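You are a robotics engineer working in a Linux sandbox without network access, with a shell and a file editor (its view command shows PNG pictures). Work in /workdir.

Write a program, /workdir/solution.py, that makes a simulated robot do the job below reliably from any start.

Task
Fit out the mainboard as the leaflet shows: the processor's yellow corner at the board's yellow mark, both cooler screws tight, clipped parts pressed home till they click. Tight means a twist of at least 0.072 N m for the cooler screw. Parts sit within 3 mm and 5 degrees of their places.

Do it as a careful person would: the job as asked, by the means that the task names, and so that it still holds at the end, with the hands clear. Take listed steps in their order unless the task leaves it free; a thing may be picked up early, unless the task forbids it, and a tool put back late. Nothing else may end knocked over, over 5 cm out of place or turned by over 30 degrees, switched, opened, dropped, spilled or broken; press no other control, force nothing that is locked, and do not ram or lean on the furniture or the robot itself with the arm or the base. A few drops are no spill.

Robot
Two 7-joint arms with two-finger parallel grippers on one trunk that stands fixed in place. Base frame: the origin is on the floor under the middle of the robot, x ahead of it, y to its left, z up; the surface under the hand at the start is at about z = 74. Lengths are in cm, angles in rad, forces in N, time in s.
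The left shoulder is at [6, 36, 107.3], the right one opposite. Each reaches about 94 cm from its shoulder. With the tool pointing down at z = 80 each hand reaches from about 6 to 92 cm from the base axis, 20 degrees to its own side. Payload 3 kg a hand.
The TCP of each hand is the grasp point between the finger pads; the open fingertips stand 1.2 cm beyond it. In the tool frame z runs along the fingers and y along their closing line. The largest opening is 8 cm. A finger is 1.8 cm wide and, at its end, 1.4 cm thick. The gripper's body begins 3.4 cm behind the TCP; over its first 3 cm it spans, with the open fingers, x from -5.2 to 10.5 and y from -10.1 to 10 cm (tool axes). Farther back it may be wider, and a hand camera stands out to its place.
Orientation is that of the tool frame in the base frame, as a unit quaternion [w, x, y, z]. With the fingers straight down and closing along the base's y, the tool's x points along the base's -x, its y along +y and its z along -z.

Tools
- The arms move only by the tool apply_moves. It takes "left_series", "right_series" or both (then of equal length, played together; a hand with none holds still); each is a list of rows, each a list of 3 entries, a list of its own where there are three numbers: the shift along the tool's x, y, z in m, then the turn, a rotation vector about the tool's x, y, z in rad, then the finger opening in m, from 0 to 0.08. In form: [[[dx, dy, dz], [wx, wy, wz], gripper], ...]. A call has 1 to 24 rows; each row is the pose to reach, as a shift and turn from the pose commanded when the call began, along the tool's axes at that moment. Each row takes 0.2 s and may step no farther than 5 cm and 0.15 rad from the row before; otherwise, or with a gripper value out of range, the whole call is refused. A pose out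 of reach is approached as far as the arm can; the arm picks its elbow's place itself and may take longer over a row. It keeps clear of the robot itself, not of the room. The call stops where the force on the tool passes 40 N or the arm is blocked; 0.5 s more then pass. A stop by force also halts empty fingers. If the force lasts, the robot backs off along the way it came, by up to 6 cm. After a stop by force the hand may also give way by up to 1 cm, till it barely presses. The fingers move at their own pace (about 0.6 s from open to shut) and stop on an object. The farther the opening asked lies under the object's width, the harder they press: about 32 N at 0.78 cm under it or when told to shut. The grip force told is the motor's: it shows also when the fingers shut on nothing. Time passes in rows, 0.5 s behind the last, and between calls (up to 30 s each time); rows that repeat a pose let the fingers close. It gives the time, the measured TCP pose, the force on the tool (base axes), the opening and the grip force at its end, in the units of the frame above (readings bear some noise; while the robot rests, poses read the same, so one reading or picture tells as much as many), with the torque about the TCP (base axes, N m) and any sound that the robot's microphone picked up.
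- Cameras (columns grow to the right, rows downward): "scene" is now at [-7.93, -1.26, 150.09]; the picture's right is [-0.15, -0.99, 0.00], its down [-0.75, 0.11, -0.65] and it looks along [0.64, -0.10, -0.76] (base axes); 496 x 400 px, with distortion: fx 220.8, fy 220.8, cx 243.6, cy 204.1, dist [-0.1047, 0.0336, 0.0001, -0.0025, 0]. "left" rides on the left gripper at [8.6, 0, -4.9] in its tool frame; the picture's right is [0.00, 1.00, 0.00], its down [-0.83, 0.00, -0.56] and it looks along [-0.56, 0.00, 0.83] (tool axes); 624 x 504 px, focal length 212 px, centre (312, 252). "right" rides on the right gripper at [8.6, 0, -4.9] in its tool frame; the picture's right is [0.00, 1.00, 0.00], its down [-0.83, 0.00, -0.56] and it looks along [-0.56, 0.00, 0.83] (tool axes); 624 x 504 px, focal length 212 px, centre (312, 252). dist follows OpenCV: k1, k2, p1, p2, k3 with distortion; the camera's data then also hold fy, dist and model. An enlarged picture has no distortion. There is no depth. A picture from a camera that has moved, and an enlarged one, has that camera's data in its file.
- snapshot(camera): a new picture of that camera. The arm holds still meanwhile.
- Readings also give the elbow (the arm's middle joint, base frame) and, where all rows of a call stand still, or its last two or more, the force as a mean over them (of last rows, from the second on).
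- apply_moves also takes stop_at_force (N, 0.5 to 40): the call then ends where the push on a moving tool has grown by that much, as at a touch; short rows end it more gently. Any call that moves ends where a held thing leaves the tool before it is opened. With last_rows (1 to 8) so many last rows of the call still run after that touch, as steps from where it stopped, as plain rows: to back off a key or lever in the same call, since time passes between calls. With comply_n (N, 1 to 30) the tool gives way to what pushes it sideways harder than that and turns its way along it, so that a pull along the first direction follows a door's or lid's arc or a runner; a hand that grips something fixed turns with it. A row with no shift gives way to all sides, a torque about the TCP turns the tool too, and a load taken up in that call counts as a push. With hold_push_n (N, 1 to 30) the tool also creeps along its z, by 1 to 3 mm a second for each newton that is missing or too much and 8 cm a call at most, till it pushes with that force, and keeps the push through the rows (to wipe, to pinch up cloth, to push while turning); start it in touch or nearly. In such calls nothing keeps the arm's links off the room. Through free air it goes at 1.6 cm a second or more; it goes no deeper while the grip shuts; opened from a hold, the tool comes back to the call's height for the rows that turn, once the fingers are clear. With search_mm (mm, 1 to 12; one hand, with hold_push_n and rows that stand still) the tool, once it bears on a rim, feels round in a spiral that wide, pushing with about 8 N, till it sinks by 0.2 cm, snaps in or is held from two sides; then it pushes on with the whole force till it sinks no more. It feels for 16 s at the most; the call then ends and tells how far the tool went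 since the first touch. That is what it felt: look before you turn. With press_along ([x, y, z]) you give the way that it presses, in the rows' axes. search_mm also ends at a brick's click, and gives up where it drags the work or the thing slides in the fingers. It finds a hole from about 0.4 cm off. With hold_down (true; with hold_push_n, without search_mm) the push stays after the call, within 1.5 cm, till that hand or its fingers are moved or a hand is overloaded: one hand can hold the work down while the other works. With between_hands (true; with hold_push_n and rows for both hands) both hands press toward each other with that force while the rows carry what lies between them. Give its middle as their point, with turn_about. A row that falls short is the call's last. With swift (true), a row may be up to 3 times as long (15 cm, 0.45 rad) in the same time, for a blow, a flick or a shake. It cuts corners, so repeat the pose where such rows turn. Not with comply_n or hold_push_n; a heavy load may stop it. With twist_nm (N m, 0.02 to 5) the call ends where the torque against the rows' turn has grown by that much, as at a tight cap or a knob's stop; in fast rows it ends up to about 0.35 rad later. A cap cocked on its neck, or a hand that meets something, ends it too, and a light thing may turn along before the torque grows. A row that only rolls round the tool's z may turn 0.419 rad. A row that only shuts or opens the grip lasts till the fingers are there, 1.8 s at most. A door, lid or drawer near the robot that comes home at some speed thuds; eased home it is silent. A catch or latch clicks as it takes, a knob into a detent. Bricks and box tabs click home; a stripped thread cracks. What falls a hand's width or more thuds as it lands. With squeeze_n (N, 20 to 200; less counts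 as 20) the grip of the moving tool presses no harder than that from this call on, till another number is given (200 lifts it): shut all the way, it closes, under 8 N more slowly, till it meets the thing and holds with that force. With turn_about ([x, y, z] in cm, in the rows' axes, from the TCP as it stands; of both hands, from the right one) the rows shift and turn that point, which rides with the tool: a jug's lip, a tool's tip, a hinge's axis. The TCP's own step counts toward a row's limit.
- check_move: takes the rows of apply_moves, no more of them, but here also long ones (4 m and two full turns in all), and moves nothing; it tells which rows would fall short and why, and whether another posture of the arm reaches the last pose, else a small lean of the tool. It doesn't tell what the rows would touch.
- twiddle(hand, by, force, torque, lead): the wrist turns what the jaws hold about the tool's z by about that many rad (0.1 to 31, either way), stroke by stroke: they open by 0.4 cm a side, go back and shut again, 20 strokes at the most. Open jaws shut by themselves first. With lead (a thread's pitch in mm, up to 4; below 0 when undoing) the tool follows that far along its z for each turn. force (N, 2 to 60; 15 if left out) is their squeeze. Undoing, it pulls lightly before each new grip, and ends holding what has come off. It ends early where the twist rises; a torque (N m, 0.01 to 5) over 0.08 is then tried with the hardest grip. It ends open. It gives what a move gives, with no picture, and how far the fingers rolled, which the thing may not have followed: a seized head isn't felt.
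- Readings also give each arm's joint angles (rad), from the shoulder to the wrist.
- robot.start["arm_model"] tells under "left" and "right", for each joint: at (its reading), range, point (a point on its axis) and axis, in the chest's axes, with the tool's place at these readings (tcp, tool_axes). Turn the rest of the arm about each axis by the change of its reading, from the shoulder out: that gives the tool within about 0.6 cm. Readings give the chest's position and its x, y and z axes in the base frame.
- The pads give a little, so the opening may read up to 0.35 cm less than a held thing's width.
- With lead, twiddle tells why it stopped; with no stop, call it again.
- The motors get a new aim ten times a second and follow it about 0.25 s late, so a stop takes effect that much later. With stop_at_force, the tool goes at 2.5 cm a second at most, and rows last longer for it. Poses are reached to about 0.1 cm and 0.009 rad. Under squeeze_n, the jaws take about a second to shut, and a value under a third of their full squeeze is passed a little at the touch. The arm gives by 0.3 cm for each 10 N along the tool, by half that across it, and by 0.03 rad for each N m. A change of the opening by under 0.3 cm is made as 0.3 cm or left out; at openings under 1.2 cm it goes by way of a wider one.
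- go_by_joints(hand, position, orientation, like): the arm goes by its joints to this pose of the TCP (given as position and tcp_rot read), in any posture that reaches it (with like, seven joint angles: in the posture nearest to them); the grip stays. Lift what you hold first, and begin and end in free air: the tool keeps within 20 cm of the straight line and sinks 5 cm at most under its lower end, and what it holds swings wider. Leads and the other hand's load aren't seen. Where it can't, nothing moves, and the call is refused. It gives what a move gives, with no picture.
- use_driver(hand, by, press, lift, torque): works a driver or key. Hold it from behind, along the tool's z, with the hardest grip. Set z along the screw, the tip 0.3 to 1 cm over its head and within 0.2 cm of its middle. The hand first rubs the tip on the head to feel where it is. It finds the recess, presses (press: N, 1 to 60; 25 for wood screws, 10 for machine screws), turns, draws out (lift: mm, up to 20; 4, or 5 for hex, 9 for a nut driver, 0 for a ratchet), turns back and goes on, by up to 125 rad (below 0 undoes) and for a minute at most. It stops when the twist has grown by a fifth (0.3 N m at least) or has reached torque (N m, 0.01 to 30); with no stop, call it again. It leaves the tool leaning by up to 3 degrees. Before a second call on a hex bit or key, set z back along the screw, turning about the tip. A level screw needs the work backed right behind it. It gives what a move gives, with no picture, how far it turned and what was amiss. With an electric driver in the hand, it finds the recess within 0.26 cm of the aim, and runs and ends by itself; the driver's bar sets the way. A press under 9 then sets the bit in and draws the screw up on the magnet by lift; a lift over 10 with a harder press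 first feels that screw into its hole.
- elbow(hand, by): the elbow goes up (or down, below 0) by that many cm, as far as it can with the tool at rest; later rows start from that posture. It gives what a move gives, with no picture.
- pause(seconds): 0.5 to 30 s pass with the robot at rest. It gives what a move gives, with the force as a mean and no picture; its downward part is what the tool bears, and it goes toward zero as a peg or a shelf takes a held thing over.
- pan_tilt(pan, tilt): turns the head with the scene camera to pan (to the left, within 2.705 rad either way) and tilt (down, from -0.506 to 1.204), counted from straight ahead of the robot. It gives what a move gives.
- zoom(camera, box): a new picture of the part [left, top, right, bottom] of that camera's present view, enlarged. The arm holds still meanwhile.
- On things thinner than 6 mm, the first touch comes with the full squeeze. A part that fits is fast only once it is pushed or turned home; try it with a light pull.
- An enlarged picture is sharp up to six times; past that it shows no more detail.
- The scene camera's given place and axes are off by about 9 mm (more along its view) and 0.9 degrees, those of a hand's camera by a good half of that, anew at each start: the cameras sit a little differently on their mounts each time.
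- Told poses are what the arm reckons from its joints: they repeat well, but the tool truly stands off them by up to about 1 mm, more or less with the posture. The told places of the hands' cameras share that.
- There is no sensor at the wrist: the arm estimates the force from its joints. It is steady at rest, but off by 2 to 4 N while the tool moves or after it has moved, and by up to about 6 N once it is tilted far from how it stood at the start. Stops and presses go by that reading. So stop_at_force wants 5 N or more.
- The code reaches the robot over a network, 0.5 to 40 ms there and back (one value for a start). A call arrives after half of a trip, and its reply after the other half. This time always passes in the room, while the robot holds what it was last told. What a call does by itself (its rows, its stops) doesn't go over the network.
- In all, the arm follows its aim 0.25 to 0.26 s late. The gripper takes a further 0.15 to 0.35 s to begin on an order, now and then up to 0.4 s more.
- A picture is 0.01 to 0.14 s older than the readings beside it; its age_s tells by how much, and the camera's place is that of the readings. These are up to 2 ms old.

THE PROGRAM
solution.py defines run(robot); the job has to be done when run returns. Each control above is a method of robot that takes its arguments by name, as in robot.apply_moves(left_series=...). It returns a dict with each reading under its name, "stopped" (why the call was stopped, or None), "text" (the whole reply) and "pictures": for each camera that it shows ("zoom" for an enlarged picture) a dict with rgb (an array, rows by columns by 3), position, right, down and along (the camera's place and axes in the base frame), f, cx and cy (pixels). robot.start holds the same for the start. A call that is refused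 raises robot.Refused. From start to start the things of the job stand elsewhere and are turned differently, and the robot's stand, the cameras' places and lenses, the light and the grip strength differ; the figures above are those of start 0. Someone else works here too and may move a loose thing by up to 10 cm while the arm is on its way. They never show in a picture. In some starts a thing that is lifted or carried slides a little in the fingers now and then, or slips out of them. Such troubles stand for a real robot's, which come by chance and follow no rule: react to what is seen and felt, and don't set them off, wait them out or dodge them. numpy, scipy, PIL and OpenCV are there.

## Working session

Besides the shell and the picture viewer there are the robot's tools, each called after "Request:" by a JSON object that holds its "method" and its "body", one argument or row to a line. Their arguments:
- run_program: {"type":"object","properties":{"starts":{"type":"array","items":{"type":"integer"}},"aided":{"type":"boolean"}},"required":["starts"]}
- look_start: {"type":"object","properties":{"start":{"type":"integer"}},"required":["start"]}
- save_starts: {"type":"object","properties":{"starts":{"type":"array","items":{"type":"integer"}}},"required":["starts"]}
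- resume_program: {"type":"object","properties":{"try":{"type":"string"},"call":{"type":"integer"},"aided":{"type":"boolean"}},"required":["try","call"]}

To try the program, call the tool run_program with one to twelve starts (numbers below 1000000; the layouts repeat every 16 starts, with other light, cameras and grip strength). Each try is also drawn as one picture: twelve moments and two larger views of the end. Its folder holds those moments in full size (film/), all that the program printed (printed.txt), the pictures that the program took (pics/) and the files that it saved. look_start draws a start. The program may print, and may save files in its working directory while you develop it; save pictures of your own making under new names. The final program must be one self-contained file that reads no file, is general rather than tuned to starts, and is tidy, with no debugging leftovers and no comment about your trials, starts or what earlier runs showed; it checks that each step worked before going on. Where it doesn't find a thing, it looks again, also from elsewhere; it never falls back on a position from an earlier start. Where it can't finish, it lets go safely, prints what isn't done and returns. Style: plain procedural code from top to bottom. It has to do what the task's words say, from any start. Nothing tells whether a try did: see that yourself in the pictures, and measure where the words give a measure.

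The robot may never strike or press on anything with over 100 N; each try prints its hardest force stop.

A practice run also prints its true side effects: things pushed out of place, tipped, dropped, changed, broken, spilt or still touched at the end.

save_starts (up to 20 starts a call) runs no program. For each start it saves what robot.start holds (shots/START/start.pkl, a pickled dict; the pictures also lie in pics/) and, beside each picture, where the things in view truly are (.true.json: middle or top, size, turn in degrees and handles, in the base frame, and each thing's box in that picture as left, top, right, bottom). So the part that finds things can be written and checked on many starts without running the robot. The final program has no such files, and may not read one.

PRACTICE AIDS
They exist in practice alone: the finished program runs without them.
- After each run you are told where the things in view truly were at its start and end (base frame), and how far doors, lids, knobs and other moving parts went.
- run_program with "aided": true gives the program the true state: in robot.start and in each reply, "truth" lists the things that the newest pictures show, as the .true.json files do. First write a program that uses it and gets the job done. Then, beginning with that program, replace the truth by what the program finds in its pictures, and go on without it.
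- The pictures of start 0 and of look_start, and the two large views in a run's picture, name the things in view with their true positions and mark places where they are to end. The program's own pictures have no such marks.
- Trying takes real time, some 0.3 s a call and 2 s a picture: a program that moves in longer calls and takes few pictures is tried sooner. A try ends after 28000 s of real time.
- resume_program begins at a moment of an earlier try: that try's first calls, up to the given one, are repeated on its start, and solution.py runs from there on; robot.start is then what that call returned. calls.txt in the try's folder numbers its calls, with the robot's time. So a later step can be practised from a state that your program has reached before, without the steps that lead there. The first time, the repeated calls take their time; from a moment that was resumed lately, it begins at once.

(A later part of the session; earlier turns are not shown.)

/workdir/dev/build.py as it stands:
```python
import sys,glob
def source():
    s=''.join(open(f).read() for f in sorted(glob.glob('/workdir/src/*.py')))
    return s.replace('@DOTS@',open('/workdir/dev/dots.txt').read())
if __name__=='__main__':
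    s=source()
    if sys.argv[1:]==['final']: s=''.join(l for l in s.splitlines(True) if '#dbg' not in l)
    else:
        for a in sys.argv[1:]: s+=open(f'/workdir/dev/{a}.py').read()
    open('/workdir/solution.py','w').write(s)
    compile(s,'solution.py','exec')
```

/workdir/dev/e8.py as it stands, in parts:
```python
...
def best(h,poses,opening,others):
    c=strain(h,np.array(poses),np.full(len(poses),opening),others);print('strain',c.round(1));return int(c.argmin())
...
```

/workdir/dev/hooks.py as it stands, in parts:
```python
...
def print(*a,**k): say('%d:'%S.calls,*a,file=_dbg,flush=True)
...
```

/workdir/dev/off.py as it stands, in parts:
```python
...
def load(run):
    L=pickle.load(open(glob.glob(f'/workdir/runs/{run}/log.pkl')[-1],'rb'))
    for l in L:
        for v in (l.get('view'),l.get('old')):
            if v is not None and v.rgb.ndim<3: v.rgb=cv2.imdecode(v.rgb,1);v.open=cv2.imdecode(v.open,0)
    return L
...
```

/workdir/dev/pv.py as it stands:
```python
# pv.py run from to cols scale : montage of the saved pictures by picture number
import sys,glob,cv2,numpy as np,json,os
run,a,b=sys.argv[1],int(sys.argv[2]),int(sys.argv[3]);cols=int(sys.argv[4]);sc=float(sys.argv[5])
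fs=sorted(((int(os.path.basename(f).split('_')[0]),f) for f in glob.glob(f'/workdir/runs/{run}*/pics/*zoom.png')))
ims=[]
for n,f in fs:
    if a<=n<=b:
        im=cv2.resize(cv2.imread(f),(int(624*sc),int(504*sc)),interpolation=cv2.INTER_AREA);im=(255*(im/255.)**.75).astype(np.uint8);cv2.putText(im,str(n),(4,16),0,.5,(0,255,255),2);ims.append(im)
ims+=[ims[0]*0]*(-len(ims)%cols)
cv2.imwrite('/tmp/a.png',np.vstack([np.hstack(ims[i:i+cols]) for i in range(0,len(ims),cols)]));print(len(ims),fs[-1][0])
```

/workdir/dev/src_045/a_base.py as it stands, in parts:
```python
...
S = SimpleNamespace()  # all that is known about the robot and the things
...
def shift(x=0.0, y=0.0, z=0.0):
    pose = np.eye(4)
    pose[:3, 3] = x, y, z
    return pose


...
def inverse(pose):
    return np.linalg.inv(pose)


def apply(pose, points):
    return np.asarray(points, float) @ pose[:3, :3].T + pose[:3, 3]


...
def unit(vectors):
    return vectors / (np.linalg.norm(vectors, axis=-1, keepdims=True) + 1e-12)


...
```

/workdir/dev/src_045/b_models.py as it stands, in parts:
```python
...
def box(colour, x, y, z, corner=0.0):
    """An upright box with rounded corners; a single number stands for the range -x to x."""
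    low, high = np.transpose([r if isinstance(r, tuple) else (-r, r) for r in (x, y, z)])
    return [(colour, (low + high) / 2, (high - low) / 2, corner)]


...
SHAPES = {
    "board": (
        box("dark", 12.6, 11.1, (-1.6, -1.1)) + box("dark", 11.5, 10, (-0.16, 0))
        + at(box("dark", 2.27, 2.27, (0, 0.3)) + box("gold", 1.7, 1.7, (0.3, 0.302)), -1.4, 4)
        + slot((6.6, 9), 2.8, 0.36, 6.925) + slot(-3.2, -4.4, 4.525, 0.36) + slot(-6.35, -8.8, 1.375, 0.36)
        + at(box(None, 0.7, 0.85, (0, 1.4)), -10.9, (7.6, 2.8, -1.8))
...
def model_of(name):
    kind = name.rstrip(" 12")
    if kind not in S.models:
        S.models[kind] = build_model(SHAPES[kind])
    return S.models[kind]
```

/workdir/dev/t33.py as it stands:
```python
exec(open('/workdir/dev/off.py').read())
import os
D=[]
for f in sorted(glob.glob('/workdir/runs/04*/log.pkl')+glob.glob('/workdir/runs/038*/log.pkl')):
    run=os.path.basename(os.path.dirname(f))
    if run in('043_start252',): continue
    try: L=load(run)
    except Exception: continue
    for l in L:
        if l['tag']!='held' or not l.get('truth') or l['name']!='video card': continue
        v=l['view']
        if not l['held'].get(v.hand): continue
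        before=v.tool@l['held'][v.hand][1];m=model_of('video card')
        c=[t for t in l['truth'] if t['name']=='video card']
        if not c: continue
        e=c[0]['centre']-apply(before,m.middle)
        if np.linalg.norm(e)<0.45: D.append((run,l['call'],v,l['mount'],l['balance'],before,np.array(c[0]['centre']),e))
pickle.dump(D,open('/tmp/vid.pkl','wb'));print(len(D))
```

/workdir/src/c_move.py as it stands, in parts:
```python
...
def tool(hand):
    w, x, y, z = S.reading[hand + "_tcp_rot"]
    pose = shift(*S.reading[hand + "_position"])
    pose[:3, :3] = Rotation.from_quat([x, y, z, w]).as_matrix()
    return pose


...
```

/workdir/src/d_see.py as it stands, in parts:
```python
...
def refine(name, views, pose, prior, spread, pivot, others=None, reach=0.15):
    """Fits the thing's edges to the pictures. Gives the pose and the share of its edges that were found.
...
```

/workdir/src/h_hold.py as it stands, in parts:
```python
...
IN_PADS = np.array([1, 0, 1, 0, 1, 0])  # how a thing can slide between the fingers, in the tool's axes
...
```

```bash
cd /workdir && sed -i "s/l\['name'\]!='video card'/not l['name'].startswith(NAME)/; s/model_of('video card')/model_of(NAME)/; s/t\['name'\]=='video card'\]/t['name'].startswith(NAME)];c.sort(key=lambda t:np.linalg.norm(t['centre']-apply(before,m.middle)))/; s/^D=\[\]/D=[];NAME=sys.argv[1]/; s#'/tmp/vid.pkl'#'/tmp/held_%s.pkl'%NAME[:3]#" dev/t33.py && python3 dev/t33.py memory && python3 dev/t33.py "network card" && cat > dev/t35.py <<'EOF'
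exec(open('/workdir/dev/off.py').read())
from multiprocessing import Pool
NAME=sys.argv[1]
D=pickle.load(open('/tmp/held_%s.pkl'%NAME[:3],'rb'))
MID=model_of(NAME).middle.copy()
def mem(w=.33,l=6.55,t=3.33,rw=.29,rt=3.42,ow=.35,ot=3.5,oe=6.5):
    return (box("gold", 0.07, 6.665, (0, 0.55)) + box("teal", w, l, (0.55, t)) + box(None, rw, (-5.85, 4.5), (t, rt)) + box("orange", ow, (4.5, oe), (2, ot)))
def net(by=-1.3,by2=.1,bt=6,pt=5,px=4.5,cy=-.68,ct=4.2,py=-.68):
    return (box("gold", 1.11, 0.08, (0, 0.56)) + box("green", (-2.54, px), 0.08, (0.56, pt))
        + box(None, (-2.66, -2.54), (by, by2), (0.46, bt)) + box("dark", (0.5, 3.07), (cy, -0.08), (1.6, ct))
        + box(None, (-2.45, -0.64), (py, -0.08), (2.35, 3.97)))
def ev(kw):
    SHAPES[NAME]=(mem if NAME=='memory' else net)(**kw);S.models={};out=[]
    for run,c,v,mt,bal,before,cen,e in D:
        S.mount=mt;S.balance=bal
        st0=shift(*e)@before
        pivot, spread = v.tool @ shift(z=0.6), np.array([0.1, 0.1, 0.1, 0.02, 0.03, 0.02])
        b=refine(NAME,[v],st0,st0,spread,pivot)
        sag = unit(-v.tool[2, :3] * IN_PADS[:3]);best=b
        if b[1]<.93:
            for d in (0.13,0.26,0.4):
                s=pivot@shift(*d*sag)@inverse(pivot)@st0
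                f=refine(NAME,[v],s,s,spread,pivot,reach=0.15)
                if f[1]>b[1]+.04 and f[1]>best[1]: best=f
        g=inverse(v.tool)@before
        if g[2,2]>-.6: continue
        end=g[0,1 if NAME=='memory' else 0]>0
        out.append([end,b[1],best is not b,*(v.tool[:3,:3].T@(cen-apply(best[0],MID)))])
    o=np.array(out,float);s='%-30s'%kw
    for g in range(2):
        q=o[o[:,0]==g]
        if len(q)>3: s+=' | n%d sc %.2f slid %d mean %s rms %.3f'%(len(q),q[:,1].mean(),q[:,2].sum(),q[:,3:].mean(0).round(2),np.sqrt((q[:,3:]**2).sum(1).mean()))
    return s
V=eval(sys.argv[2])
with Pool(2) as p:
    for s in p.imap(ev,V): print(s)
EOF
python3 dev/t35.py memory "[{},dict(w=.31),dict(w=.29),dict(w=.35),dict(rw=.25),dict(rw=.32),dict(ow=.32),dict(ow=.38),dict(rt=3.5),dict(ot=3.42),dict(l=6.5),dict(t=3.25),dict(w=.31,rw=.27,ow=.33)]"; python3 dev/t35.py "network card" "[{},dict(by=-1.22),dict(by=-1.38),dict(by2=.05),dict(bt=5.9),dict(bt=6.1),dict(pt=4.92),dict(pt=5.08),dict(cy=-.62),dict(cy=-.74),dict(py=-.62),dict(py=-.74)]"
```

```text
213
93
{}                             | n103 sc 0.78 slid 12 mean [-0.02 -0.01 -0.01] rms 0.100 | n78 sc 0.81 slid 5 mean [-0.02 -0.    0.02] rms 0.080
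{'w': 0.31}                    | n103 sc 0.77 slid 19 mean [-0.01 -0.   -0.03] rms 0.152 | n78 sc 0.77 slid 3 mean [-0.02 -0.    0.02] rms 0.090
{'w': 0.29}                    | n103 sc 0.72 slid 24 mean [-0.01 -0.   -0.05] rms 0.169 | n78 sc 0.74 slid 10 mean [-0.01 -0.01 -0.01] rms 0.135
{'w': 0.35}                    | n103 sc 0.73 slid 14 mean [ 0.   -0.01 -0.04] rms 0.118 | n78 sc 0.79 slid 5 mean [ 0.   -0.    0.01] rms 0.059
{'rw': 0.25}                   | n103 sc 0.71 slid 17 mean [-0.   -0.01 -0.04] rms 0.131 | n78 sc 0.73 slid 9 mean [-0.02 -0.01  0.01] rms 0.070
{'rw': 0.32}                   | n103 sc 0.79 slid 26 mean [-0.   -0.01 -0.07] rms 0.148 | n78 sc 0.83 slid 7 mean [-0.02 -0.01 -0.01] rms 0.090
{'ow': 0.32}                   | n103 sc 0.77 slid 19 mean [-0.01 -0.01 -0.03] rms 0.143 | n78 sc 0.75 slid 6 mean [-0.02 -0.    0.01] rms 0.093
{'ow': 0.38}                   | n103 sc 0.77 slid 9 mean [-0.02 -0.01 -0.01] rms 0.094 | n78 sc 0.75 slid 4 mean [ 0.01 -0.    0.  ] rms 0.068
{'rt': 3.5}                    | n103 sc 0.79 slid 16 mean [-0.01 -0.01 -0.01] rms 0.104 | n78 sc 0.82 slid 6 mean [-0.03 -0.    0.01] rms 0.086
{'ot': 3.42}                   | n103 sc 0.78 slid 12 mean [-0.01 -0.01 -0.  ] rms 0.104 | n78 sc 0.81 slid 6 mean [-0.02 -0.    0.02] rms 0.094
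{'l': 6.5}                     | n103 sc 0.77 slid 17 mean [-0.02 -0.01 -0.03] rms 0.135 | n78 sc 0.80 slid 5 mean [-0.01 -0.    0.02] rms 0.075
{'t': 3.25}                    | n103 sc 0.78 slid 15 mean [-0.01 -0.01 -0.01] rms 0.119 | n78 sc 0.82 slid 5 mean [-0.02 -0.    0.03] rms 0.088
{'w': 0.31, 'rw': 0.27, 'ow': 0.33} | n103 sc 0.69 slid 33 mean [-0.   -0.   -0.08] rms 0.201 | n78 sc 0.69 slid 28 mean [-0.01  0.   -0.07] rms 0.188
{}                             | n25 sc 0.89 slid 2 mean [-0.   -0.03 -0.02] rms 0.113 | n39 sc 0.82 slid 4 mean [ 0.01 -0.01 -0.01] rms 0.051
{'by': -1.22}                  | n25 sc 0.75 slid 3 mean [-0.02 -0.03 -0.01] rms 0.087 | n39 sc 0.82 slid 4 mean [ 0.01 -0.01 -0.01] rms 0.051
{'by': -1.38}                  | n25 sc 0.75 slid 4 mean [ 0.02 -0.04 -0.04] rms 0.132 | n39 sc 0.82 slid 4 mean [ 0.01 -0.01 -0.01] rms 0.053
{'by2': 0.05}                  | n25 sc 0.82 slid 0 mean [-0.05 -0.04  0.02] rms 0.104 | n39 sc 0.79 slid 2 mean [ 0.   -0.01 -0.  ] rms 0.047
{'bt': 5.9}                    | n25 sc 0.85 slid 1 mean [-0.   -0.03 -0.01] rms 0.112 | n39 sc 0.79 slid 2 mean [ 0.01 -0.01  0.02] rms 0.054
{'bt': 6.1}                    | n25 sc 0.86 slid 10 mean [ 0.01 -0.03 -0.04] rms 0.095 | n39 sc 0.80 slid 3 mean [ 0.   -0.01 -0.02] rms 0.051
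{'pt': 4.92}                   | n25 sc 0.88 slid 1 mean [-0.   -0.03 -0.  ] rms 0.078 | n39 sc 0.81 slid 3 mean [ 0.   -0.01  0.  ] rms 0.050
{'pt': 5.08}                   | n25 sc 0.89 slid 0 mean [-0.   -0.03 -0.01] rms 0.080 | n39 sc 0.82 slid 5 mean [ 0.01 -0.01 -0.02] rms 0.055
{'cy': -0.62}                  | n25 sc 0.85 slid 3 mean [-0.   -0.03 -0.01] rms 0.093 | n39 sc 0.77 slid 1 mean [-0.02 -0.01  0.01] rms 0.051
{'cy': -0.74}                  | n25 sc 0.87 slid 1 mean [-0.   -0.04 -0.  ] rms 0.078 | n39 sc 0.76 slid 2 mean [ 0.   -0.01 -0.  ] rms 0.048
{'py': -0.62}                  | n25 sc 0.87 slid 3 mean [-0.   -0.03 -0.02] rms 0.113 | n39 sc 0.78 slid 2 mean [ 0.01 -0.01 -0.  ] rms 0.049
{'py': -0.74}                  | n25 sc 0.88 slid 2 mean [-0.   -0.03 -0.02] rms 0.113 | n39 sc 0.82 slid 3 mean [ 0.01 -0.01 -0.01] rms 0.050
```

```bash
cd /workdir && ls runs/048_start310 runs/048_start310/film; grep -n "hold_push_n" runs/048_start310/calls.txt | grep -E "12" | cut -c1-260 | head -20; grep -n "POSTURES" -A14 src/f_find.py | sed -n 1,30p
```

```text
runs/048_start310:
calls.txt
film
film.png
pics
printed.txt
solution.py

runs/048_start310/film:
00_0s.png
01_68s.png
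02_110s.png
03_187s.png
04_302s.png
05_465s.png
06_640s.png
07_884s.png
08_1094s.png
09_1350s.png
10_1581s.png
11_1865s.png
5:POSTURES = {  # how each thing may rest, apart from its place and its turn about the vertical
6-    "board": [shift(z=TABLE + 1.6)],
7-    "leaflet": [shift(z=TABLE + 0.4) @ turn("y", 30)],
8-    "processor": [shift(z=TABLE + 1.5)],
9-    "driver": [shift(z=TABLE + 0.65)],
10-    "screw": [shift(z=TABLE + 0.17) @ turn("y", 75)],
11-    "memory": [UPRIGHT_CARD],
12-    "network card": [UPRIGHT_CARD],
13-    "video card": [UPRIGHT_CARD] + [shift(z=TABLE + 0.4 + 1.9 * np.sin(np.radians(abs(lean)))) @ turn("x", lean)
14-                                    for lean in (25, 50, 70, 90, 90, 90)],
15-}
16:ON_TABLE = {"screw": POSTURES["screw"], "video card": [shift(z=TABLE + 1.97) @ turn("x", 90)], "memory": [],
17-            "network card": []}  # how a thing is laid on the bare table, if not upright
18-IN_HOLDER = {"memory 1": flat(-1, -10.4, 0.6, -90), "memory 2": flat(-1, -6, 0.6, -90),
19-             "network card": shift(-1.4, 0.64, 0.6), "video card": shift(-2.4, 8.66, 0.6)}
20-IN_STAND = shift(4.2, 0, 0.65)
21-CARDS, SCREWS = tuple(IN_HOLDER), ("screw 1", "screw 2")
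22-
23-
24-def middle_of(name):
25-    return apply(S.things[name], model_of(name).middle)
26-
27-
28-def balance_white(views):
29-    """Takes the table for grey."""
30-    for hand in HANDS:
--
108:        sides = POSTURES["screw"] * 5 + [turn("y", lean) for lean in (20, 45, 60, 90, 115, 145, 180)]
109-    return [resting(name, spin(S.random.normal(size=3) * S.random.choice([0, 0.1, 0.25])) @ sides[k % len(sides)],
110-                    TABLE + S.random.choice([0, 0, 1.6, 1.6, 2.3, S.random.uniform(0, 5.5)])) for k in range(300)]
```

```bash
cd /workdir && grep -h " drive \[" runs/04*/debug.txt runs/038*/debug.txt | grep click | sed -E 's/.*drive \[([^|]*)\|.*f(\[[^]]*\]) tq(\[[^]]*\]).*/\1 \3/' | awk '{print $3}' | sort -n | uniq -c | tr '\n' ';'; echo; grep -h -E " drive \[| draw " runs/049_start310/debug.txt | cut -c1-220
```

```text
      2 -0.78;      1 -0.77;      2 -0.76;      1 -0.75;      2 -0.74;      5 -0.73;      3 -0.72;      4 -0.71;      4 -0.70;      3 -0.69;      5 -0.68;      4 -0.67;      3 -0.66;      1 -0.65;      1 -0.64;      2 -0.63;      1 -0.59;      1 -0.58;      2 -0.57;      1 -0.52;      1 -0.22;      1 -0.20;      1 -0.18;
503: drive [0.05 0.05 -0.33 | -0.1 -0.2 0.4] r f[1.1,-1.2,6.9] tq[-0.04,0.43,-0.02] w4.20 g35 | 
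504: drive [0.11 0.14 -0.69 | 0.1 -0.2 0.5] r f[1.0,-1.4,6.9] tq[-0.09,0.19,0.08] w4.20 g35 | 
505: drive [0.13 0.13 -0.69 | 0.0 -0.2 0.8] r f[0.5,-1.4,8.3] tq[0.04,0.15,0.18] w4.20 g35 | heard: click
508: draw r f[2.1,-0.6,-8.3] tq[0.21,-0.18,0.08] w4.20 g35 | 
510: draw r f[2.4,-1.0,-5.3] tq[0.21,0.26,0.0] w4.20 g36 | 
519: drive [-0.08 -0.18 -0.12 | -0.7 0.2 0.1] r f[-0.9,-2.5,8.3] tq[0.23,0.72,0.02] w4.20 g36 | 
520: drive [0.08 0.06 -0.63 | -0.1 -0.3 0.1] r f[2.0,-1.4,4.6] tq[0.26,0.31,0.02] w4.20 g35 | 
521: drive [0.09 0.05 -0.68 | 0.0 -0.2 0.6] r f[1.0,-1.5,9.0] tq[0.3,0.35,0.32] w4.20 g36 | heard: click
524: draw r f[2.3,-1.4,-4.3] tq[0.09,0.29,0.03] w4.20 g35 | 
```

```bash
cd /workdir && head -5 runs/048_start310/calls.txt | cut -c1-300; grep -n -i "hold_push" runs/048_start310/calls.txt | cut -c1-200 | sed -n 1,40p; for f in runs/04*/debug.txt runs/038*/debug.txt; do if grep -E " drive \[.*click" $f | grep -qE "drive \[[^ ]* [^ ]* -0\.[125]"; then echo $f; grep -E " drive \[| tip " $f | sed 's/ w4.*|//' | cut -c1-150; fi; done
```

```text
1 3.4 s apply_moves
2 5.7 s apply_moves
3 5.8 s zoom
4 7.9 s apply_moves
5 8.0 s zoom
runs/042_start237/debug.txt
559: tip [0.01 0.13 0.05 | 0.3 -0.1 0.2] [0.62, 0.64, 0.53, 0.53, 0.52, 0.28, 0.5]
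562: drive [0.04 -0.01 -0.25 | -0.0 0.1 -0.2] r f[-0.3,-0.1,8.5] tq[-0.09,0.16,0.18] 
563: drive [0.04 -0.03 -0.52 | -0.0 0.1 -0.2] r f[0.1,0.5,8.4] tq[-0.15,0.21,0.14] 
564: drive [0.09 -0.06 -0.63 | -0.1 0.0 0.6] r f[1.0,0.0,8.9] tq[-0.18,0.17,0.58] heard: click
572: tip [-0.04 0.04 0.03 | 0.1 0.1 0.1] [0.72, 0.68, 0.59, 0.46, 0.58, 0.28, 0.54]
575: drive [0.01 0.01 -0.35 | 0.0 0.0 0.2] r f[0.4,-0.1,7.1] tq[-0.09,0.23,0.22] 
576: drive [0.03 0.00 -0.53 | 0.0 -0.0 0.8] r f[-1.0,0.6,9.0] tq[-0.24,0.27,0.64] 
577: drive [0.03 0.03 -0.57 | 0.1 0.0 0.7] r f[-0.3,0.6,8.7] tq[-0.27,0.25,0.53] heard: click
587: tip [-0.01 0.05 0.03 | 0.2 0.0 -0.0] [0.66, 0.59, 0.52, 0.42, 0.52, 0.42, 0.34]
runs/043_start245/debug.txt
820: tip [0.01 0.09 0.02 | 0.1 0.1 0.4] [0.8, 0.84, 0.52, 0.61, 0.5, 0.53, 0.49]
823: drive [0.00 -0.09 -0.38 | -0.2 0.1 0.1] r f[-0.5,2.8,6.1] tq[-0.32,0.05,-0.12] 
824: drive [0.00 -0.10 -0.64 | -0.2 0.1 0.1] r f[-0.6,3.7,7.8] tq[-0.4,0.1,-0.01] 
825: drive [0.02 -0.10 -0.68 | -0.2 0.1 0.6] r f[-0.5,2.3,8.9] tq[-0.33,0.0,0.16] heard: click
837: tip [0.00 -0.01 0.01 | -0.1 -0.0 0.1] [0.7, 0.72, 0.71, 0.42, 0.5, 0.43, 0.47]
840: drive [-0.02 -0.01 -0.31 | 0.0 -0.1 0.4] r f[0.5,1.3,7.3] tq[-0.08,0.03,-0.06] 
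841: drive [-0.02 -0.01 -0.53 | -0.1 -0.2 0.2] r f[1.3,2.2,7.9] tq[-0.14,0.08,0.2] 
842: drive [-0.06 -0.03 -0.58 | -0.1 -0.0 0.5] r f[1.1,2.1,8.2] tq[-0.07,0.41,0.13] heard: click
851: tip [0.01 -0.01 -0.01 | -0.1 -0.0 -0.2] [0.64, 0.65, 0.66, 0.47, 0.42, 0.58, 0.51]
runs/043_start246/debug.txt
541: tip [-0.16 -0.04 0.02 | -0.1 0.6 0.0] [0.61, 0.54, 0.57, 0.43, 0.5, 0.38, 0.5]
546: drive [-0.21 -0.05 -0.36 | -0.0 0.2 0.2] r f[-0.5,-1.9,7.8] tq[-0.18,0.1,-0.05] 
547: drive [-0.18 -0.01 -0.63 | -0.0 0.2 1.0] r f[-0.8,-3.2,9.1] tq[-0.06,0.01,0.38] 
548: drive [-0.17 -0.03 -0.63 | 0.0 0.1 0.8] r f[-1.2,-0.9,8.8] tq[-0.24,-0.05,0.32] heard: click
556: tip [0.01 0.09 -0.00 | 0.4 -0.0 0.1] [0.61, 0.55, 0.62, 0.56, 0.53, 0.35, 0.39]
565: drive [-0.25 0.06 -0.26 | 0.2 0.4 -0.3] r f[-2.0,-2.0,6.7] tq[-0.02,-0.14,-0.15] 
566: drive [-0.24 0.03 -0.58 | 0.2 0.3 -0.1] r f[-2.1,-2.1,7.8] tq[-0.01,-0.09,-0.01] 
567: drive [-0.22 0.03 -0.59 | 0.1 0.4 0.3] r f[-2.3,-2.5,9.1] tq[-0.02,-0.09,0.08] heard: click
578: tip [0.07 -0.06 -0.02 | -0.2 -0.4 -0.2] [0.47, 0.47, 0.53, 0.43, 0.5, 0.32, 0.48]
runs/043_start252/debug.txt
692: tip [0.03 0.11 -0.05 | 0.4 -0.1 -0.2] [0.56, 0.53, 0.53, 0.51, 0.55, 0.33, 0.6]
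701: drive [0.01 -0.14 -0.18 | 0.0 0.1 -2.0] r f[-1.7,0.6,9.3] tq[-0.21,0.55,-0.94] heard: click
710: tip [0.04 0.01 -0.01 | 0.1 -0.3 -0.1] [0.42, 0.41, 0.46, 0.48, 0.45, 0.31, 0.45]
713: drive [0.00 0.06 -0.20 | 0.2 0.2 -2.1] r f[-1.3,-0.3,7.8] tq[0.08,0.43,-1.05] heard: click
720: tip [0.05 -0.05 -0.04 | -0.1 -0.2 -0.2] [0.45, 0.49, 0.39, 0.47, 0.42, 0.37, 0.48]
723: drive [0.23 0.07 0.07 | 0.3 -0.1 0.2] r f[-0.5,0.7,7.7] tq[0.23,0.35,-0.06] 
724: drive [0.22 -0.15 -0.15 | -0.1 0.0 0.1] r f[-1.1,-0.3,7.4] tq[-0.1,0.41,-0.06] 
725: drive [0.25 -0.11 -0.16 | -0.1 -0.2 0.1] r f[-1.0,-0.7,7.1] tq[-0.17,0.29,-0.05] 
732: tip [-0.17 -0.02 0.03 | -0.1 0.3 -0.3] [0.52, 0.53, 0.51, 0.42, 0.56, 0.43, 0.41]
735: drive [0.04 -0.10 -0.10 | -0.1 -0.3 0.0] r f[0.1,-0.5,8.4] tq[-0.11,0.11,0.13] 
736: drive [-0.02 -0.10 -0.10 | -0.0 -0.2 0.2] r f[-0.4,-0.4,8.8] tq[-0.1,0.17,0.13] 
743: tip [0.03 0.02 0.00 | 0.0 -0.0 -0.2] [0.57, 0.59, 0.61, 0.45, 0.56, 0.45, 0.45]
746: drive [0.01 0.06 -0.12 | -0.1 0.1 -0.2] r f[-0.5,1.1,8.9] tq[-0.18,0.19,0.02] 
747: drive [0.01 0.06 -0.12 | -0.1 0.1 -0.2] r f[-0.3,1.2,9.0] tq[-0.16,0.19,0.02] 
754: tip [0.10 -0.44 0.04 | -1.4 -0.3 -0.2] [0.54, 0.62, 0.6, 0.43, 0.66, 0.5, 0.57]
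757: drive [0.03 -0.33 -0.11 | -0.3 -0.0 -0.1] r f[-0.9,-1.6,7.8] tq[-0.1,0.52,0.07] 
758: drive [0.02 -0.33 -0.11 | -0.3 -0.1 -0.3] r f[-0.8,-0.5,7.7] tq[-0.12,0.23,-0.09] 
770: tip [0.02 0.27 -0.02 | 0.8 0.0 -0.0] [0.63, 0.58, 0.6, 0.59, 0.56, 0.48, 0.45]
803: tip [-0.14 0.09 -0.02 | 0.5 -0.0 -0.3] [0.59, 0.49, 0.51, 0.41, 0.47, 0.33, 0.49]
812: drive [0.03 0.37 0.04 | 0.7 0.0 0.3] r f[-3.2,-0.1,9.3] tq[0.3,0.7,0.07] 
813: drive [0.04 -0.12 -0.17 | -0.2 0.1 0.2] r f[-1.3,-0.1,8.8] tq[-0.38,0.23,0.24] 
814: drive [0.04 -0.06 -0.17 | -0.0 0.0 0.2] r f[-1.4,-0.2,9.0] tq[-0.42,0.23,0.23] 
821: tip [0.02 0.04 0.04 | -0.2 0.3 0.1] [0.68, 0.68, 0.57, 0.64, 0.55, 0.68, 0.5]
824: drive [-0.02 -0.09 -0.15 | -0.1 0.2 -0.0] r f[-0.6,0.2,8.9] tq[-0.46,0.22,0.18] 
825: drive [-0.01 -0.08 -0.15 | -0.1 0.2 0.1] r f[-0.8,0.5,8.8] tq[-0.38,0.23,0.19] 
832: tip [0.01 -0.01 0.00 | -0.0 -0.0 0.1] [0.73, 0.74, 0.63, 0.65, 0.53, 0.46, 0.44]
841: drive [0.01 -0.02 -0.09 | 0.1 0.4 0.1] r f[-1.1,-0.2,8.6] tq[-0.27,0.28,0.05] 
842: drive [0.04 -0.06 -0.09 | 0.1 0.4 0.1] r f[-1.1,-1.4,8.9] tq[-0.19,0.45,-0.05] 
849: tip [0.01 -0.01 0.01 | -0.0 -0.0 0.0] [0.61, 0.62, 0.6, 0.57, 0.5, 0.35, 0.48]
852: drive [-0.05 -0.09 -0.11 | -0.1 -0.1 0.1] r f[0.2,0.1,9.0] tq[0.27,0.42,-0.06] 
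853: drive [-0.05 -0.09 -0.11 | -0.1 -0.1 0.1] r f[0.2,0.1,7.2] tq[-0.02,0.44,0.05] 
860: tip [0.01 0.00 0.00 | -0.0 -0.1 0.0] [0.65, 0.67, 0.61, 0.68, 0.52, 0.5, 0.47]
863: drive [0.05 0.01 -0.09 | -0.2 -0.2 -0.1] r f[0.5,0.3,10.0] tq[-0.07,0.26,0.2] 
864: drive [0.03 -0.01 -0.08 | -0.2 -0.2 -0.1] r f[-0.8,-0.9,9.8] tq[-0.27,0.2,0.18] 
871: tip [0.01 -0.03 0.00 | -0.1 -0.0 -0.1] [0.69, 0.68, 0.54, 0.57, 0.38, 0.44, 0.4]
874: drive [0.02 -0.10 -0.10 | 0.1 0.2 0.2] r f[-0.8,0.2,9.6] tq[-0.2,0.24,0.14] 
875: drive [0.02 -0.09 -0.10 | 0.1 0.2 0.2] r f[-1.5,-0.6,7.7] tq[-0.01,0.19,0.11] 
887: tip [0.01 0.01 -0.00 | 0.0 0.0 0.2] [0.67, 0.68, 0.56, 0.57, 0.39, 0.59, 0.37]
916: tip [-0.18 -0.07 0.02 | -0.3 0.4 -0.2] [0.69, 0.5, 0.7, 0.42, 0.41, 0.35, 0.48]
919: drive [0.03 -0.04 -0.18 | -0.1 0.2 -0.3] r f[-0.6,1.1,9.2] tq[-0.28,0.28,-0.1] 
920: drive [0.05 -0.05 -0.18 | -0.1 0.2 -0.3] r f[-1.1,0.9,9.5] tq[-0.32,0.35,-0.1] 
927: tip [-0.01 -0.03 0.01 | -0.1 0.1 -0.0] [0.71, 0.72, 0.68, 0.54, 0.54, 0.37, 0.5]
930: drive [-0.02 0.03 -0.14 | 0.2 0.1 0.1] r f[-1.1,0.2,9.6] tq[-0.23,0.33,-0.01] 
931: drive [0.00 -0.00 -0.14 | 0.1 0.1 -0.0] r f[-1.3,0.7,9.6] tq[-0.09,0.34,0.06] 
938: tip [0.02 -0.00 0.00 | 0.0 -0.0 0.0] [0.63, 0.63, 0.59, 0.59, 0.52, 0.44, 0.55]
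941: drive [-0.04 -0.04 -0.12 | 0.0 0.4 -0.0] r f[0.3,-0.5,7.8] tq[-0.3,0.47,0.14] 
942: drive [0.04 -0.01 -0.13 | 0.0 0.4 -0.1] r f[-1.9,-0.6,10.7] tq[-0.31,0.4,-0.02] 
949: tip [0.01 0.01 0.00 | 0.0 -0.0 0.0] [0.68, 0.7, 0.63, 0.58, 0.54, 0.35, 0.48]
952: drive [-0.01 0.02 -0.11 | 0.1 -0.2 0.1] r f[0.2,0.2,7.6] tq[-0.01,0.19,0.06] 
953: drive [0.00 0.00 -0.11 | 0.1 -0.1 0.2] r f[-0.3,0.0,8.4] tq[-0.07,0.31,0.0] 
960: tip [0.01 -0.00 0.01 | -0.0 -0.1 0.1] [0.61, 0.63, 0.59, 0.62, 0.58, 0.4, 0.49]
963: drive [-0.01 -0.04 -0.12 | -0.3 0.1 -0.0] r f[0.8,0.0,9.3] tq[0.07,0.51,-0.08] 
964: drive [-0.00 -0.02 -0.12 | -0.3 0.1 -0.0] r f[0.7,0.0,7.5] tq[0.05,0.49,-0.11] 
971: tip [0.03 0.00 0.01 | 0.0 -0.1 -0.1] [0.66, 0.69, 0.61, 0.52, 0.47, 0.34, 0.46]
980: drive [-0.02 0.15 0.11 | 0.8 0.1 -0.1] r f[-1.7,-0.6,11.0] tq[-0.13,0.79,0.05] 
981: drive [0.34 -0.09 0.08 | 0.1 -0.6 0.0] r f[-0.4,2.3,8.8] tq[0.14,0.12,0.08] 
982: drive [0.28 -0.34 0.09 | -0.3 -0.4 -0.1] r f[0.6,0.9,7.9] tq[0.28,-0.07,0.15] 
994: tip [0.02 0.12 -0.00 | 0.3 -0.0 0.1] [0.66, 0.66, 0.58, 0.54, 0.37, 0.57, 0.41]
1021: tip [-0.17 0.12 0.01 | 0.4 0.4 0.3] [0.81, 0.64, 0.6, 0.69, 0.43, 0.38, 0.5]
1024: drive [0.04 -0.13 -0.16 | -0.3 0.1 0.2] r f[-1.1,0.0,9.3] tq[-0.21,0.17,0.03] 
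1025: drive [0.05 -0.12 -0.16 | -0.3 0.1 0.2] r f[-0.1,0.0,9.0] tq[-0.12,0.43,0.04] 
1032: tip [-0.06 0.04 0.00 | 0.2 0.2 0.2] [0.71, 0.73, 0.62, 0.58, 0.56, 0.45, 0.48]
1041: drive [0.04 -0.01 -0.13 | -0.0 0.0 0.1] r f[0.3,1.4,8.1] tq[-0.23,0.21,0.05] 
1042: drive [0.02 -0.06 -0.13 | -0.0 0.0 -0.0] r f[0.5,1.2,8.2] tq[-0.02,0.46,0.08] 
1049: tip [0.02 0.02 0.00 | 0.1 -0.1 0.1] [0.66, 0.69, 0.61, 0.6, 0.55, 0.42, 0.46]
1052: drive [0.09 -0.01 -0.23 | -0.1 0.2 0.2] r f[-0.2,-0.1,8.1] tq[-0.2,0.72,0.09] 
1053: drive [0.14 -0.05 -0.23 | -0.2 0.2 0.3] r f[-0.5,0.4,10.0] tq[-0.11,0.7,0.15] 
1060: tip [-0.03 0.00 0.01 | 0.0 0.1 -0.1] [0.7, 0.69, 0.63, 0.61, 0.54, 0.45, 0.43]
1063: drive [-0.00 -0.09 -0.22 | -0.0 -0.2 0.1] r f[0.0,1.5,8.7] tq[-0.22,0.2,0.27] 
1064: drive [0.04 -0.07 -0.22 | 0.0 -0.3 0.0] r f[0.3,1.6,8.4] tq[-0.2,0.19,0.26] 
1071: tip [0.02 0.02 0.01 | 0.1 -0.0 -0.1] [0.72, 0.71, 0.68, 0.6, 0.61, 0.35, 0.51]
1078: drive [0.01 -0.06 -0.21 | -0.5 0.1 -0.1] r f[1.0,-0.4,8.3] tq[-0.45,0.24,0.05] 
1079: drive [0.01 -0.01 -0.21 | -0.4 0.2 0.1] r f[0.6,-0.2,7.7] tq[-0.38,0.27,0.02] 
1086: tip [0.01 -0.05 0.01 | -0.1 0.0 -0.1] [0.73, 0.7, 0.6, 0.66, 0.57, 0.46, 0.51]
1089: drive [0.01 -0.14 -0.19 | 0.2 0.1 -0.2] r f[-1.0,-0.1,8.5] tq[-0.06,0.32,0.14] 
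1090: drive [0.01 -0.14 -0.19 | 0.2 0.1 -0.2] r f[-0.7,-0.1,8.7] tq[-0.06,0.3,0.15] 
1103: tip [0.05 0.02 -0.00 | -0.0 -0.2 0.2] [0.6, 0.68, 0.66, 0.63, 0.37, 0.38, 0.39]
1130: tip [-0.01 0.06 0.02 | 0.2 -0.1 -0.1] [0.72, 0.73, 0.72, 0.54, 0.41, 0.34, 0.43]
1133: drive [0.03 -0.12 -0.23 | -0.2 0.3 0.0] r f[-0.6,-0.6,8.7] tq[0.11,0.1,0.1] 
1134: drive [0.04 -0.13 -0.23 | -0.2 0.3 0.0] r f[-0.2,-0.2,8.9] tq[0.12,0.12,0.09] 
1141: tip [-0.00 0.01 0.01 | 0.0 0.0 -0.0] [0.67, 0.69, 0.59, 0.6, 0.41, 0.41, 0.47]
1144: drive [0.03 -0.04 -0.19 | 0.0 -0.0 0.2] r f[0.1,0.6,7.5] tq[-0.08,0.39,0.12] 
1145: drive [0.09 -0.08 -0.20 | -0.0 -0.2 0.2] r f[0.2,1.0,9.2] tq[-0.06,0.37,0.12] 
1152: tip [-0.01 -0.00 0.01 | 0.0 0.0 -0.1] [0.71, 0.7, 0.65, 0.62, 0.47, 0.42, 0.52]
1161: drive [0.10 0.04 -0.18 | 0.2 0.3 -0.2] r f[-1.0,0.2,8.6] tq[-0.17,0.39,0.14] 
1162: drive [0.07 -0.03 -0.18 | 0.0 0.4 -0.3] r f[-0.8,0.1,8.9] tq[-0.19,0.37,0.14] 
1169: tip [-0.01 -0.03 0.01 | -0.1 0.0 0.0] [0.73, 0.71, 0.67, 0.59, 0.52, 0.32, 0.4]
1172: drive [0.07 -0.06 -0.22 | -0.0 -0.1 -1.8] r f[-0.7,2.3,10.6] tq[-0.08,0.2,-0.92] heard: click
1179: tip [0.03 -0.03 0.01 | -0.1 -0.1 -0.5] [0.59, 0.61, 0.65, 0.44, 0.52, 0.39, 0.5]
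1186: drive [0.37 0.06 0.09 | -0.0 -0.6 -0.0] r f[-0.9,2.0,10.3] tq[0.04,0.28,0.09] 
1187: drive [0.33 0.09 0.09 | -0.1 -0.5 0.0] r f[-0.2,1.0,11.6] tq[0.05,0.32,0.02] 
1194: tip [0.02 -0.13 0.01 | -0.4 0.0 0.2] [0.71, 0.6, 0.75, 0.64, 0.46, 0.46, 0.5]
1197: drive [0.05 -0.09 -0.19 | 0.3 0.1 0.0] r f[-1.3,0.2,9.6] tq[-0.02,0.46,0.08] 
1198: drive [0.02 -0.09 -0.19 | 0.3 0.1 0.1] r f[-1.0,1.0,9.5] tq[0.1,0.52,0.01] 
1210: tip [0.00 -0.03 0.00 | -0.1 0.0 0.3] [0.69, 0.65, 0.63, 0.52, 0.4, 0.37, 0.37]
runs/038_start185/debug.txt
642: tip [0.02 0.14 0.05 | 0.3 0.0 -0.0] [0.56, 0.57, 0.54, 0.19, 0.46, 0.62, 0.38]
651: drive [-0.01 0.08 -0.25 | 0.3 -0.1 0.1] r f[-1.8,1.1,7.1] tq[-0.49,0.06,-0.06] 
652: drive [-0.06 0.16 -0.57 | 0.2 0.1 0.7] r f[-0.3,-3.4,9.5] tq[-0.27,0.18,0.41] heard: click
660: tip [0.06 -0.27 0.03 | -0.9 -0.2 0.0] [0.5, 0.62, 0.39, 0.21, 0.55, 0.24, 0.48]
663: drive [0.01 -0.05 -0.26 | -0.2 -0.2 0.0] r f[-1.6,-0.9,6.9] tq[-0.08,-0.14,0.04] 
664: drive [0.02 0.06 -0.52 | 0.1 -0.2 0.9] r f[0.2,-1.3,9.4] tq[-0.28,0.06,0.49] heard: click
673: tip [-0.00 -0.05 0.01 | -0.1 -0.0 0.0] [0.67, 0.67, 0.56, 0.32, 0.38, 0.73, 0.36]
```

```bash
cd /workdir && ls runs/048_start311/pics/*zoom.png | wc -l; ls runs/048_start311/pics/*zoom.png | xargs -n1 basename | cut -d_ -f1 | sort -n | tr '\n' ' ' | tail -c 900; echo; cat src/f_locate.py | sed -n 1,229p
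```

```text
199
004 006 008 012 014 017 019 022 024 032 036 040 045 057 061 066 071 076 080 085 088 093 103 107 108 122 126 136 148 152 153 171 174 179 186 190 191 211 220 234 238 239 256 265 275 280 281 297 309 316 321 322 345 351 359 365 366 381 389 392 395 402 405 410 418 423 432 442 451 461 464 473 481 482 490 494 505 512 522 525 536 549 553 557 561 564 576 587 590 600 604 611 619 622 632 642 645 648 652 656 667 674 677 685 693 703 712 715 724 731 732 733 741 751 755 759 769 770 785 786 787 803 804 815 819 831 836 837 860 865 874 882 886 890 895 900 904 908 913 922 933 937 956 960 964 968 977 983 993 999 1008 1014 1019 1022 1028 1037 1043 1052 1059 1068 1074 1079 1082 1086 1090 1096 1101 1106 1111 1116 1121 1126 1136 1143 1151 1165 1168 1169 1180 1181 1205 1211 1218 1221 1222 1242 1247 1254 1260 1261 1276 1280 1284 1294 1304 1307 1316 1329 1330 


def in_sight(name, view, pose):
    """Whether enough of a thing in this pose would show in the picture to tell."""
    model, eye = model_of(name), camera(view)[:3, 3]
    points = apply(pose, model.edge[visible_edges(model, apply(inverse(pose), eye), model.cores)])
    return covered(points, eye, joined(fingers_in(view), obstacles(name, "holder"))).mean() < 0.65


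def clear_match(name):
    """The share of its edges that shows a thing to be where it was fitted."""
    return 0.58 if name in SCREWS + CARDS + ("driver",) else 0.72


def yellow_corner(view, pose, match):
    """The processor's pose, turned so that the yellow corner is at its -x, -y; a poor match if that does not show."""
    image = cv2.GaussianBlur(view.rgb.astype(np.float32), (0, 0), 2) * S.balance[view.hand]
    poses = [pose @ turn("z", 90 * k) for k in range(4)]
    red, green, blue = image[cells(image, project(view, [apply(p, [-1.25, -1.25, 0.44]) for p in poses]))].T
    yellow = (np.minimum(red, green) - blue) / (red + 10)
    print("yellow", yellow)  #dbg
    return poses[yellow.argmax()], match if yellow.max() > np.sort(yellow)[-2] + 0.15 else min(match, 0.4)


def shows_top(name, view, pose):
    """Whether the picture shows the grey label on the fan's hub, or the seams at the frame's corners."""
    if name == "fan":
        image = cv2.GaussianBlur(view.rgb.astype(np.float32), (0, 0), 3) * S.balance[view.hand]
        red, _, blue = image[cells(image, project(view, apply(pose, [0, 0, 1.4])))]
        print("hub", (red - blue) / (red + 10))  #dbg
        return red - blue < 0.33 * (red + 10)
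    across, along = np.meshgrid(np.linspace(2.45, 2.8, 12), np.linspace(2.245, 2.485, 13))
    image, seams = np.log(cv2.GaussianBlur(view.rgb[..., 0].astype(np.float32), (0, 0), 0.6) + 5), np.zeros(2)
    for quarter in range(4):
        for side in (-1, 1):
            points = apply(pose @ turn("z", 90 * quarter), np.dstack([side * across, along, 0 * along + 0.7]))
            profile = cv2.remap(image, np.float32(project(view, points) - 0.5), None, cv2.INTER_LINEAR).mean(1)
            seams[quarter % 2] += (np.minimum(profile[:-6], profile[6:]) - profile[3:-3]).max() / 4
    print("seams", seams)  #dbg
    return seams.max() > 0.025


def right_side(name, views, pose):
    """The pose of the fan or the frame, whose two sides have one shape, with its top where that shows."""
    sides = [pose, pose @ shift(z=2 * model_of(name).middle[2]) @ turn("x", 180)]
    facing = np.array([[unit(apply(inverse(side), camera(view)[:3, 3]))[2] for side in sides] for view in views])
    view, side = np.unravel_index(facing.argmax(), facing.shape)
    return sides[side if shows_top(name, views[view], sides[side]) else 1 - side]


def put(name, pose):
    """Notes where a thing is. The board takes the parts on it along."""
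    if name in SCREWS and abs(pose[2, 2]) < 0.9:
        pose = pose @ turn("z", np.degrees(np.arctan2(-pose[2, 1], -pose[2, 0])))  # its x points down
    S.things[name] = pose
    if name == "board":
        S.things.update({part: pose @ seat for part, seat in S.seats.items()})


def levelled(pose):
    return flat(*pose[:3, 3], heading(pose))


def inspect(name, pose, level=True):
    """Looks from close by whether the thing is near this pose. Gives the pose that fits best and its match.

    If the thing is thought to rest level, one picture may do.
    """
    model = model_of(name)
    target, views, found, match = apply(pose, model.middle), [], pose, 0
    if name == "board":
        match = match_dots(look_at(target, 20, 9), pose, 2.5)
        return (levelled(match[0]), 1) if match else (pose, 0)
    for around, lean, freedom in ((0, 0, LEVEL if level else FREE), (-70, 20, FREE)):
        try:
            views.append(look_at(target, 11 + model.radius, 1.2 * model.radius + 2, around, lean,
                                 name=name if name in SCREWS else None))
        except NoWay:
            break
        guess = pose
        if name in SCREWS and not level:
            guess = search_fallen(name, [open_round(name, view, target) for view in views], target, 1, found)[0]
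        elif name in SCREWS and pose[2, 2] < 0.9:
            guess = [*search(name, blanked(views, known(name)), target, 2.5)[0], pose][0]
        found, match = fit(name, views, guess, 0.1 if name in SCREWS else 0.4, freedom)
        keep(name, views[-1], pose=found)  #dbg
        print("inspect", name, show(pose), show(found), round(match, 2), likeness(name, views, found[None], 0.05))  #dbg
        if name in SCREWS + CARDS:
            ends = np.array([found, found @ turn("z", 180)][:1 + name.startswith("memory")])  # told by its orange end
            scores = likeness(name, views, ends, 0.05)
            found, match = ends[scores.argmax()], min(match, scores.max() + 0.05 * (name in CARDS))
        if name == "processor" and found[2, 2] > 0.3:
            found, match = yellow_corner(views[-1], found, match)
        if match < 0.25 or match > clear_match(name) and level and name != "video card":
            break
    if name in ("fan", "frame") and name in S.lost and views:
        found = right_side(name, views, found)
    return found, match - (0 if level else misfit(name, found[None], relief(name))[0])


def candidates(name, views, near, radius):
    """The poses near a point at which the views suggest the thing to rest as usual, the likeliest first."""
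    if name not in SCREWS:
        carriers = {"processor": "rest", "driver": "stand"}.get(name, "holder" if name in CARDS else None)
        poses, scores = search(name, blanked(views, known(name, carriers)), near, radius, count=128)
        return list(poses[scores > 0.55])
    lying = [shift(*place[:2]) @ shift(-0.65) @ POSTURES["screw"][0] for place in specks(views)]
    standing = [S.things["block"] @ shift(x, 0, 0.8) for x in (-1.8, 1.8)]
    return [pose for pose in lying[:3] + standing + lying[3:10] if np.linalg.norm(pose[:2, 3] - near[:2]) < radius]


def near_seats(name, near, radius):
    """The poses near a point in which the part would lie if it had fallen onto a seat for its kind."""
    seats = [S.things["board"] @ PARTS[other].seats[0] for other in PARTS if other[:-1] == name[:-1]]
    return [raised(seat, 0.2 * PARTS[name].clips) for seat in seats if np.linalg.norm(seat[:2, 3] - near[:2]) < radius]


def is_other(name, pose):
    """Whether this is where the other thing of the same kind is."""
    return any(np.linalg.norm(apply(pose, model_of(name).middle) - middle_of(other)) < 1.2
               for other in known(name) if other[:-1] == name[:-1])


def rejections(name, pose):
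    """How often a close look has failed to show the thing at this place and with this side up."""
    middle = model_of(name).middle
    return sum(np.linalg.norm(apply(pose - old, middle)) < 1 and np.abs(pose - old)[2, :3].max() < 0.4
               for other, old in S.rejected if other == name)


def look_for(name, views, near, radius, last):
    """Inspects the places that the views suggest. Gives the best pose and its match."""
    poses, best = candidates(name, views, near, radius), (None, 0)
    usual, scores = len(poses), 2 - 0.01 * np.arange(len(poses))
    if last is not None and name != "board":
        poses += near_seats(name, near, radius)
        usual = len(poses)
        poses += list(search_fallen(name, views, near, radius, last)[:6])
        scores = likeness(name, views, np.array(poses), 0.04 * model_of(name).radius)
        scores[:usual] += 0.1 if name in S.tried and name not in SCREWS else 0.3
    left = [k for k, pose in enumerate(poses) if (k < usual or scores[k] > 0.25) and not is_other(name, pose)]
    for _ in range(min(len(left), 8 if name in SCREWS else 5)):
        k = max(left, key=lambda k: scores[k] - 0.15 * rejections(name, poses[k]))
        left.remove(k)
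        S.things[name] = poses[k]
        found, match = inspect(name, poses[k], k < usual)
        del S.things[name]
        if match > best[1] and not is_other(name, found):
            best = found, match
        if best[1] > max(clear_match(name), 0.68):
            break
        S.rejected.append((name, poses[k]))
    return best


def look_round(point, radius):
    """Views from up to three sides of all that lies round a point."""
    views, turned = [], S.random.uniform(-20, 20)
    for around, lean in ((0, 0), (-70, 20), (-40, -20)):
        try:
            views.append(look_at(point, 16 + radius, radius, turned + around, lean))
            keep("wide", views[-1])  #dbg
        except NoWay:
            continue
    return views


def board_changes():
    """New views of the board, with all wiped out that looks as it did before the screws were fetched."""
    views = []
    for old in S.before:
        travel(old.hand, old.tool)
        view = photograph(old.hand, middle_of("board") + [0, 0, 2], 14)
        view.open = changed(old, view)
        keep("changes", view, old=_plain(old))  #dbg
        views.append(view)
    return views


def rests_as_usual(name):
    """Whether the thing is thought to rest as it would if it had not fallen."""
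    pose = S.things[name]
    if name in SCREWS:
        return pose[2, 2] > 0.98 or abs(pose[2, 2] - 0.26) < 0.1 and pose[2, 3] < TABLE + 0.3
    return pose[2, 2] > 0.999 or name in CARDS and name not in S.tried


def locate(name):
    """Measures where a thing is. If it is not where it was, looks round that place and then everywhere."""
    if name in S.things:
        pose, match = inspect(name, S.things[name], rests_as_usual(name))
        if match > clear_match(name):
            return put(name, pose)
        S.lost[name] = S.things.pop(name)
        S.rejected.append((name, S.lost[name]))
        renew_stock()
    last, size = S.lost.get(name), model_of(name).radius
    near = middle_of("block") if last is None else np.append(apply(last, model_of(name).middle)[:2], TABLE + 1)
    wiped = ["board", *S.seats] if name in SCREWS else []  # there, much looks like a screw
    searches = [(30, board_changes)] * (name in SCREWS)
    searches += [(10 + size, lambda: blanked(look_round(near, 10 + size), wiped))]
    for radius, look in searches * (last is not None) + [(100, lambda: blanked(renew_stock(), wiped))]:
        pose, match = look_for(name, look(), near, radius, last)
        if match > 0.85 * clear_match(name):
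            S.lost.pop(name, None)
            return put(name, pose)
    raise Trouble(f"the {name} is not to be seen")


def prepare():
    """Finds all things, and how the cameras sit on the hands."""
    S.things = {}
    views = survey()
    balance_white(views)
    S.table_edge = table_edge(views)
    boards = search("board", blanked(views, []))[0]
    if not len(boards):
        raise Trouble("the board is not to be seen")
    S.things["board"] = boards[0]
    take_stock(views)
    S.things = {"board": find_board_and_mounts(S.things["board"])}
    take_stock(views)
    checkpoint("stock")  #dbg
    for pose in candidates(SCREWS[0], views, middle_of("block"), 35):
        missing = [name for name in SCREWS if name not in S.things]
        if missing and not is_other(missing[0], pose):
            pose, match = inspect(missing[0], pose)
            if match > clear_match(missing[0]) and not is_other(missing[0], pose):
                put(missing[0], pose)
```

```bash
cd /workdir && python3 dev/pv.py 048_start311 850 1170 8 0.31
```

```text
56 1330
```

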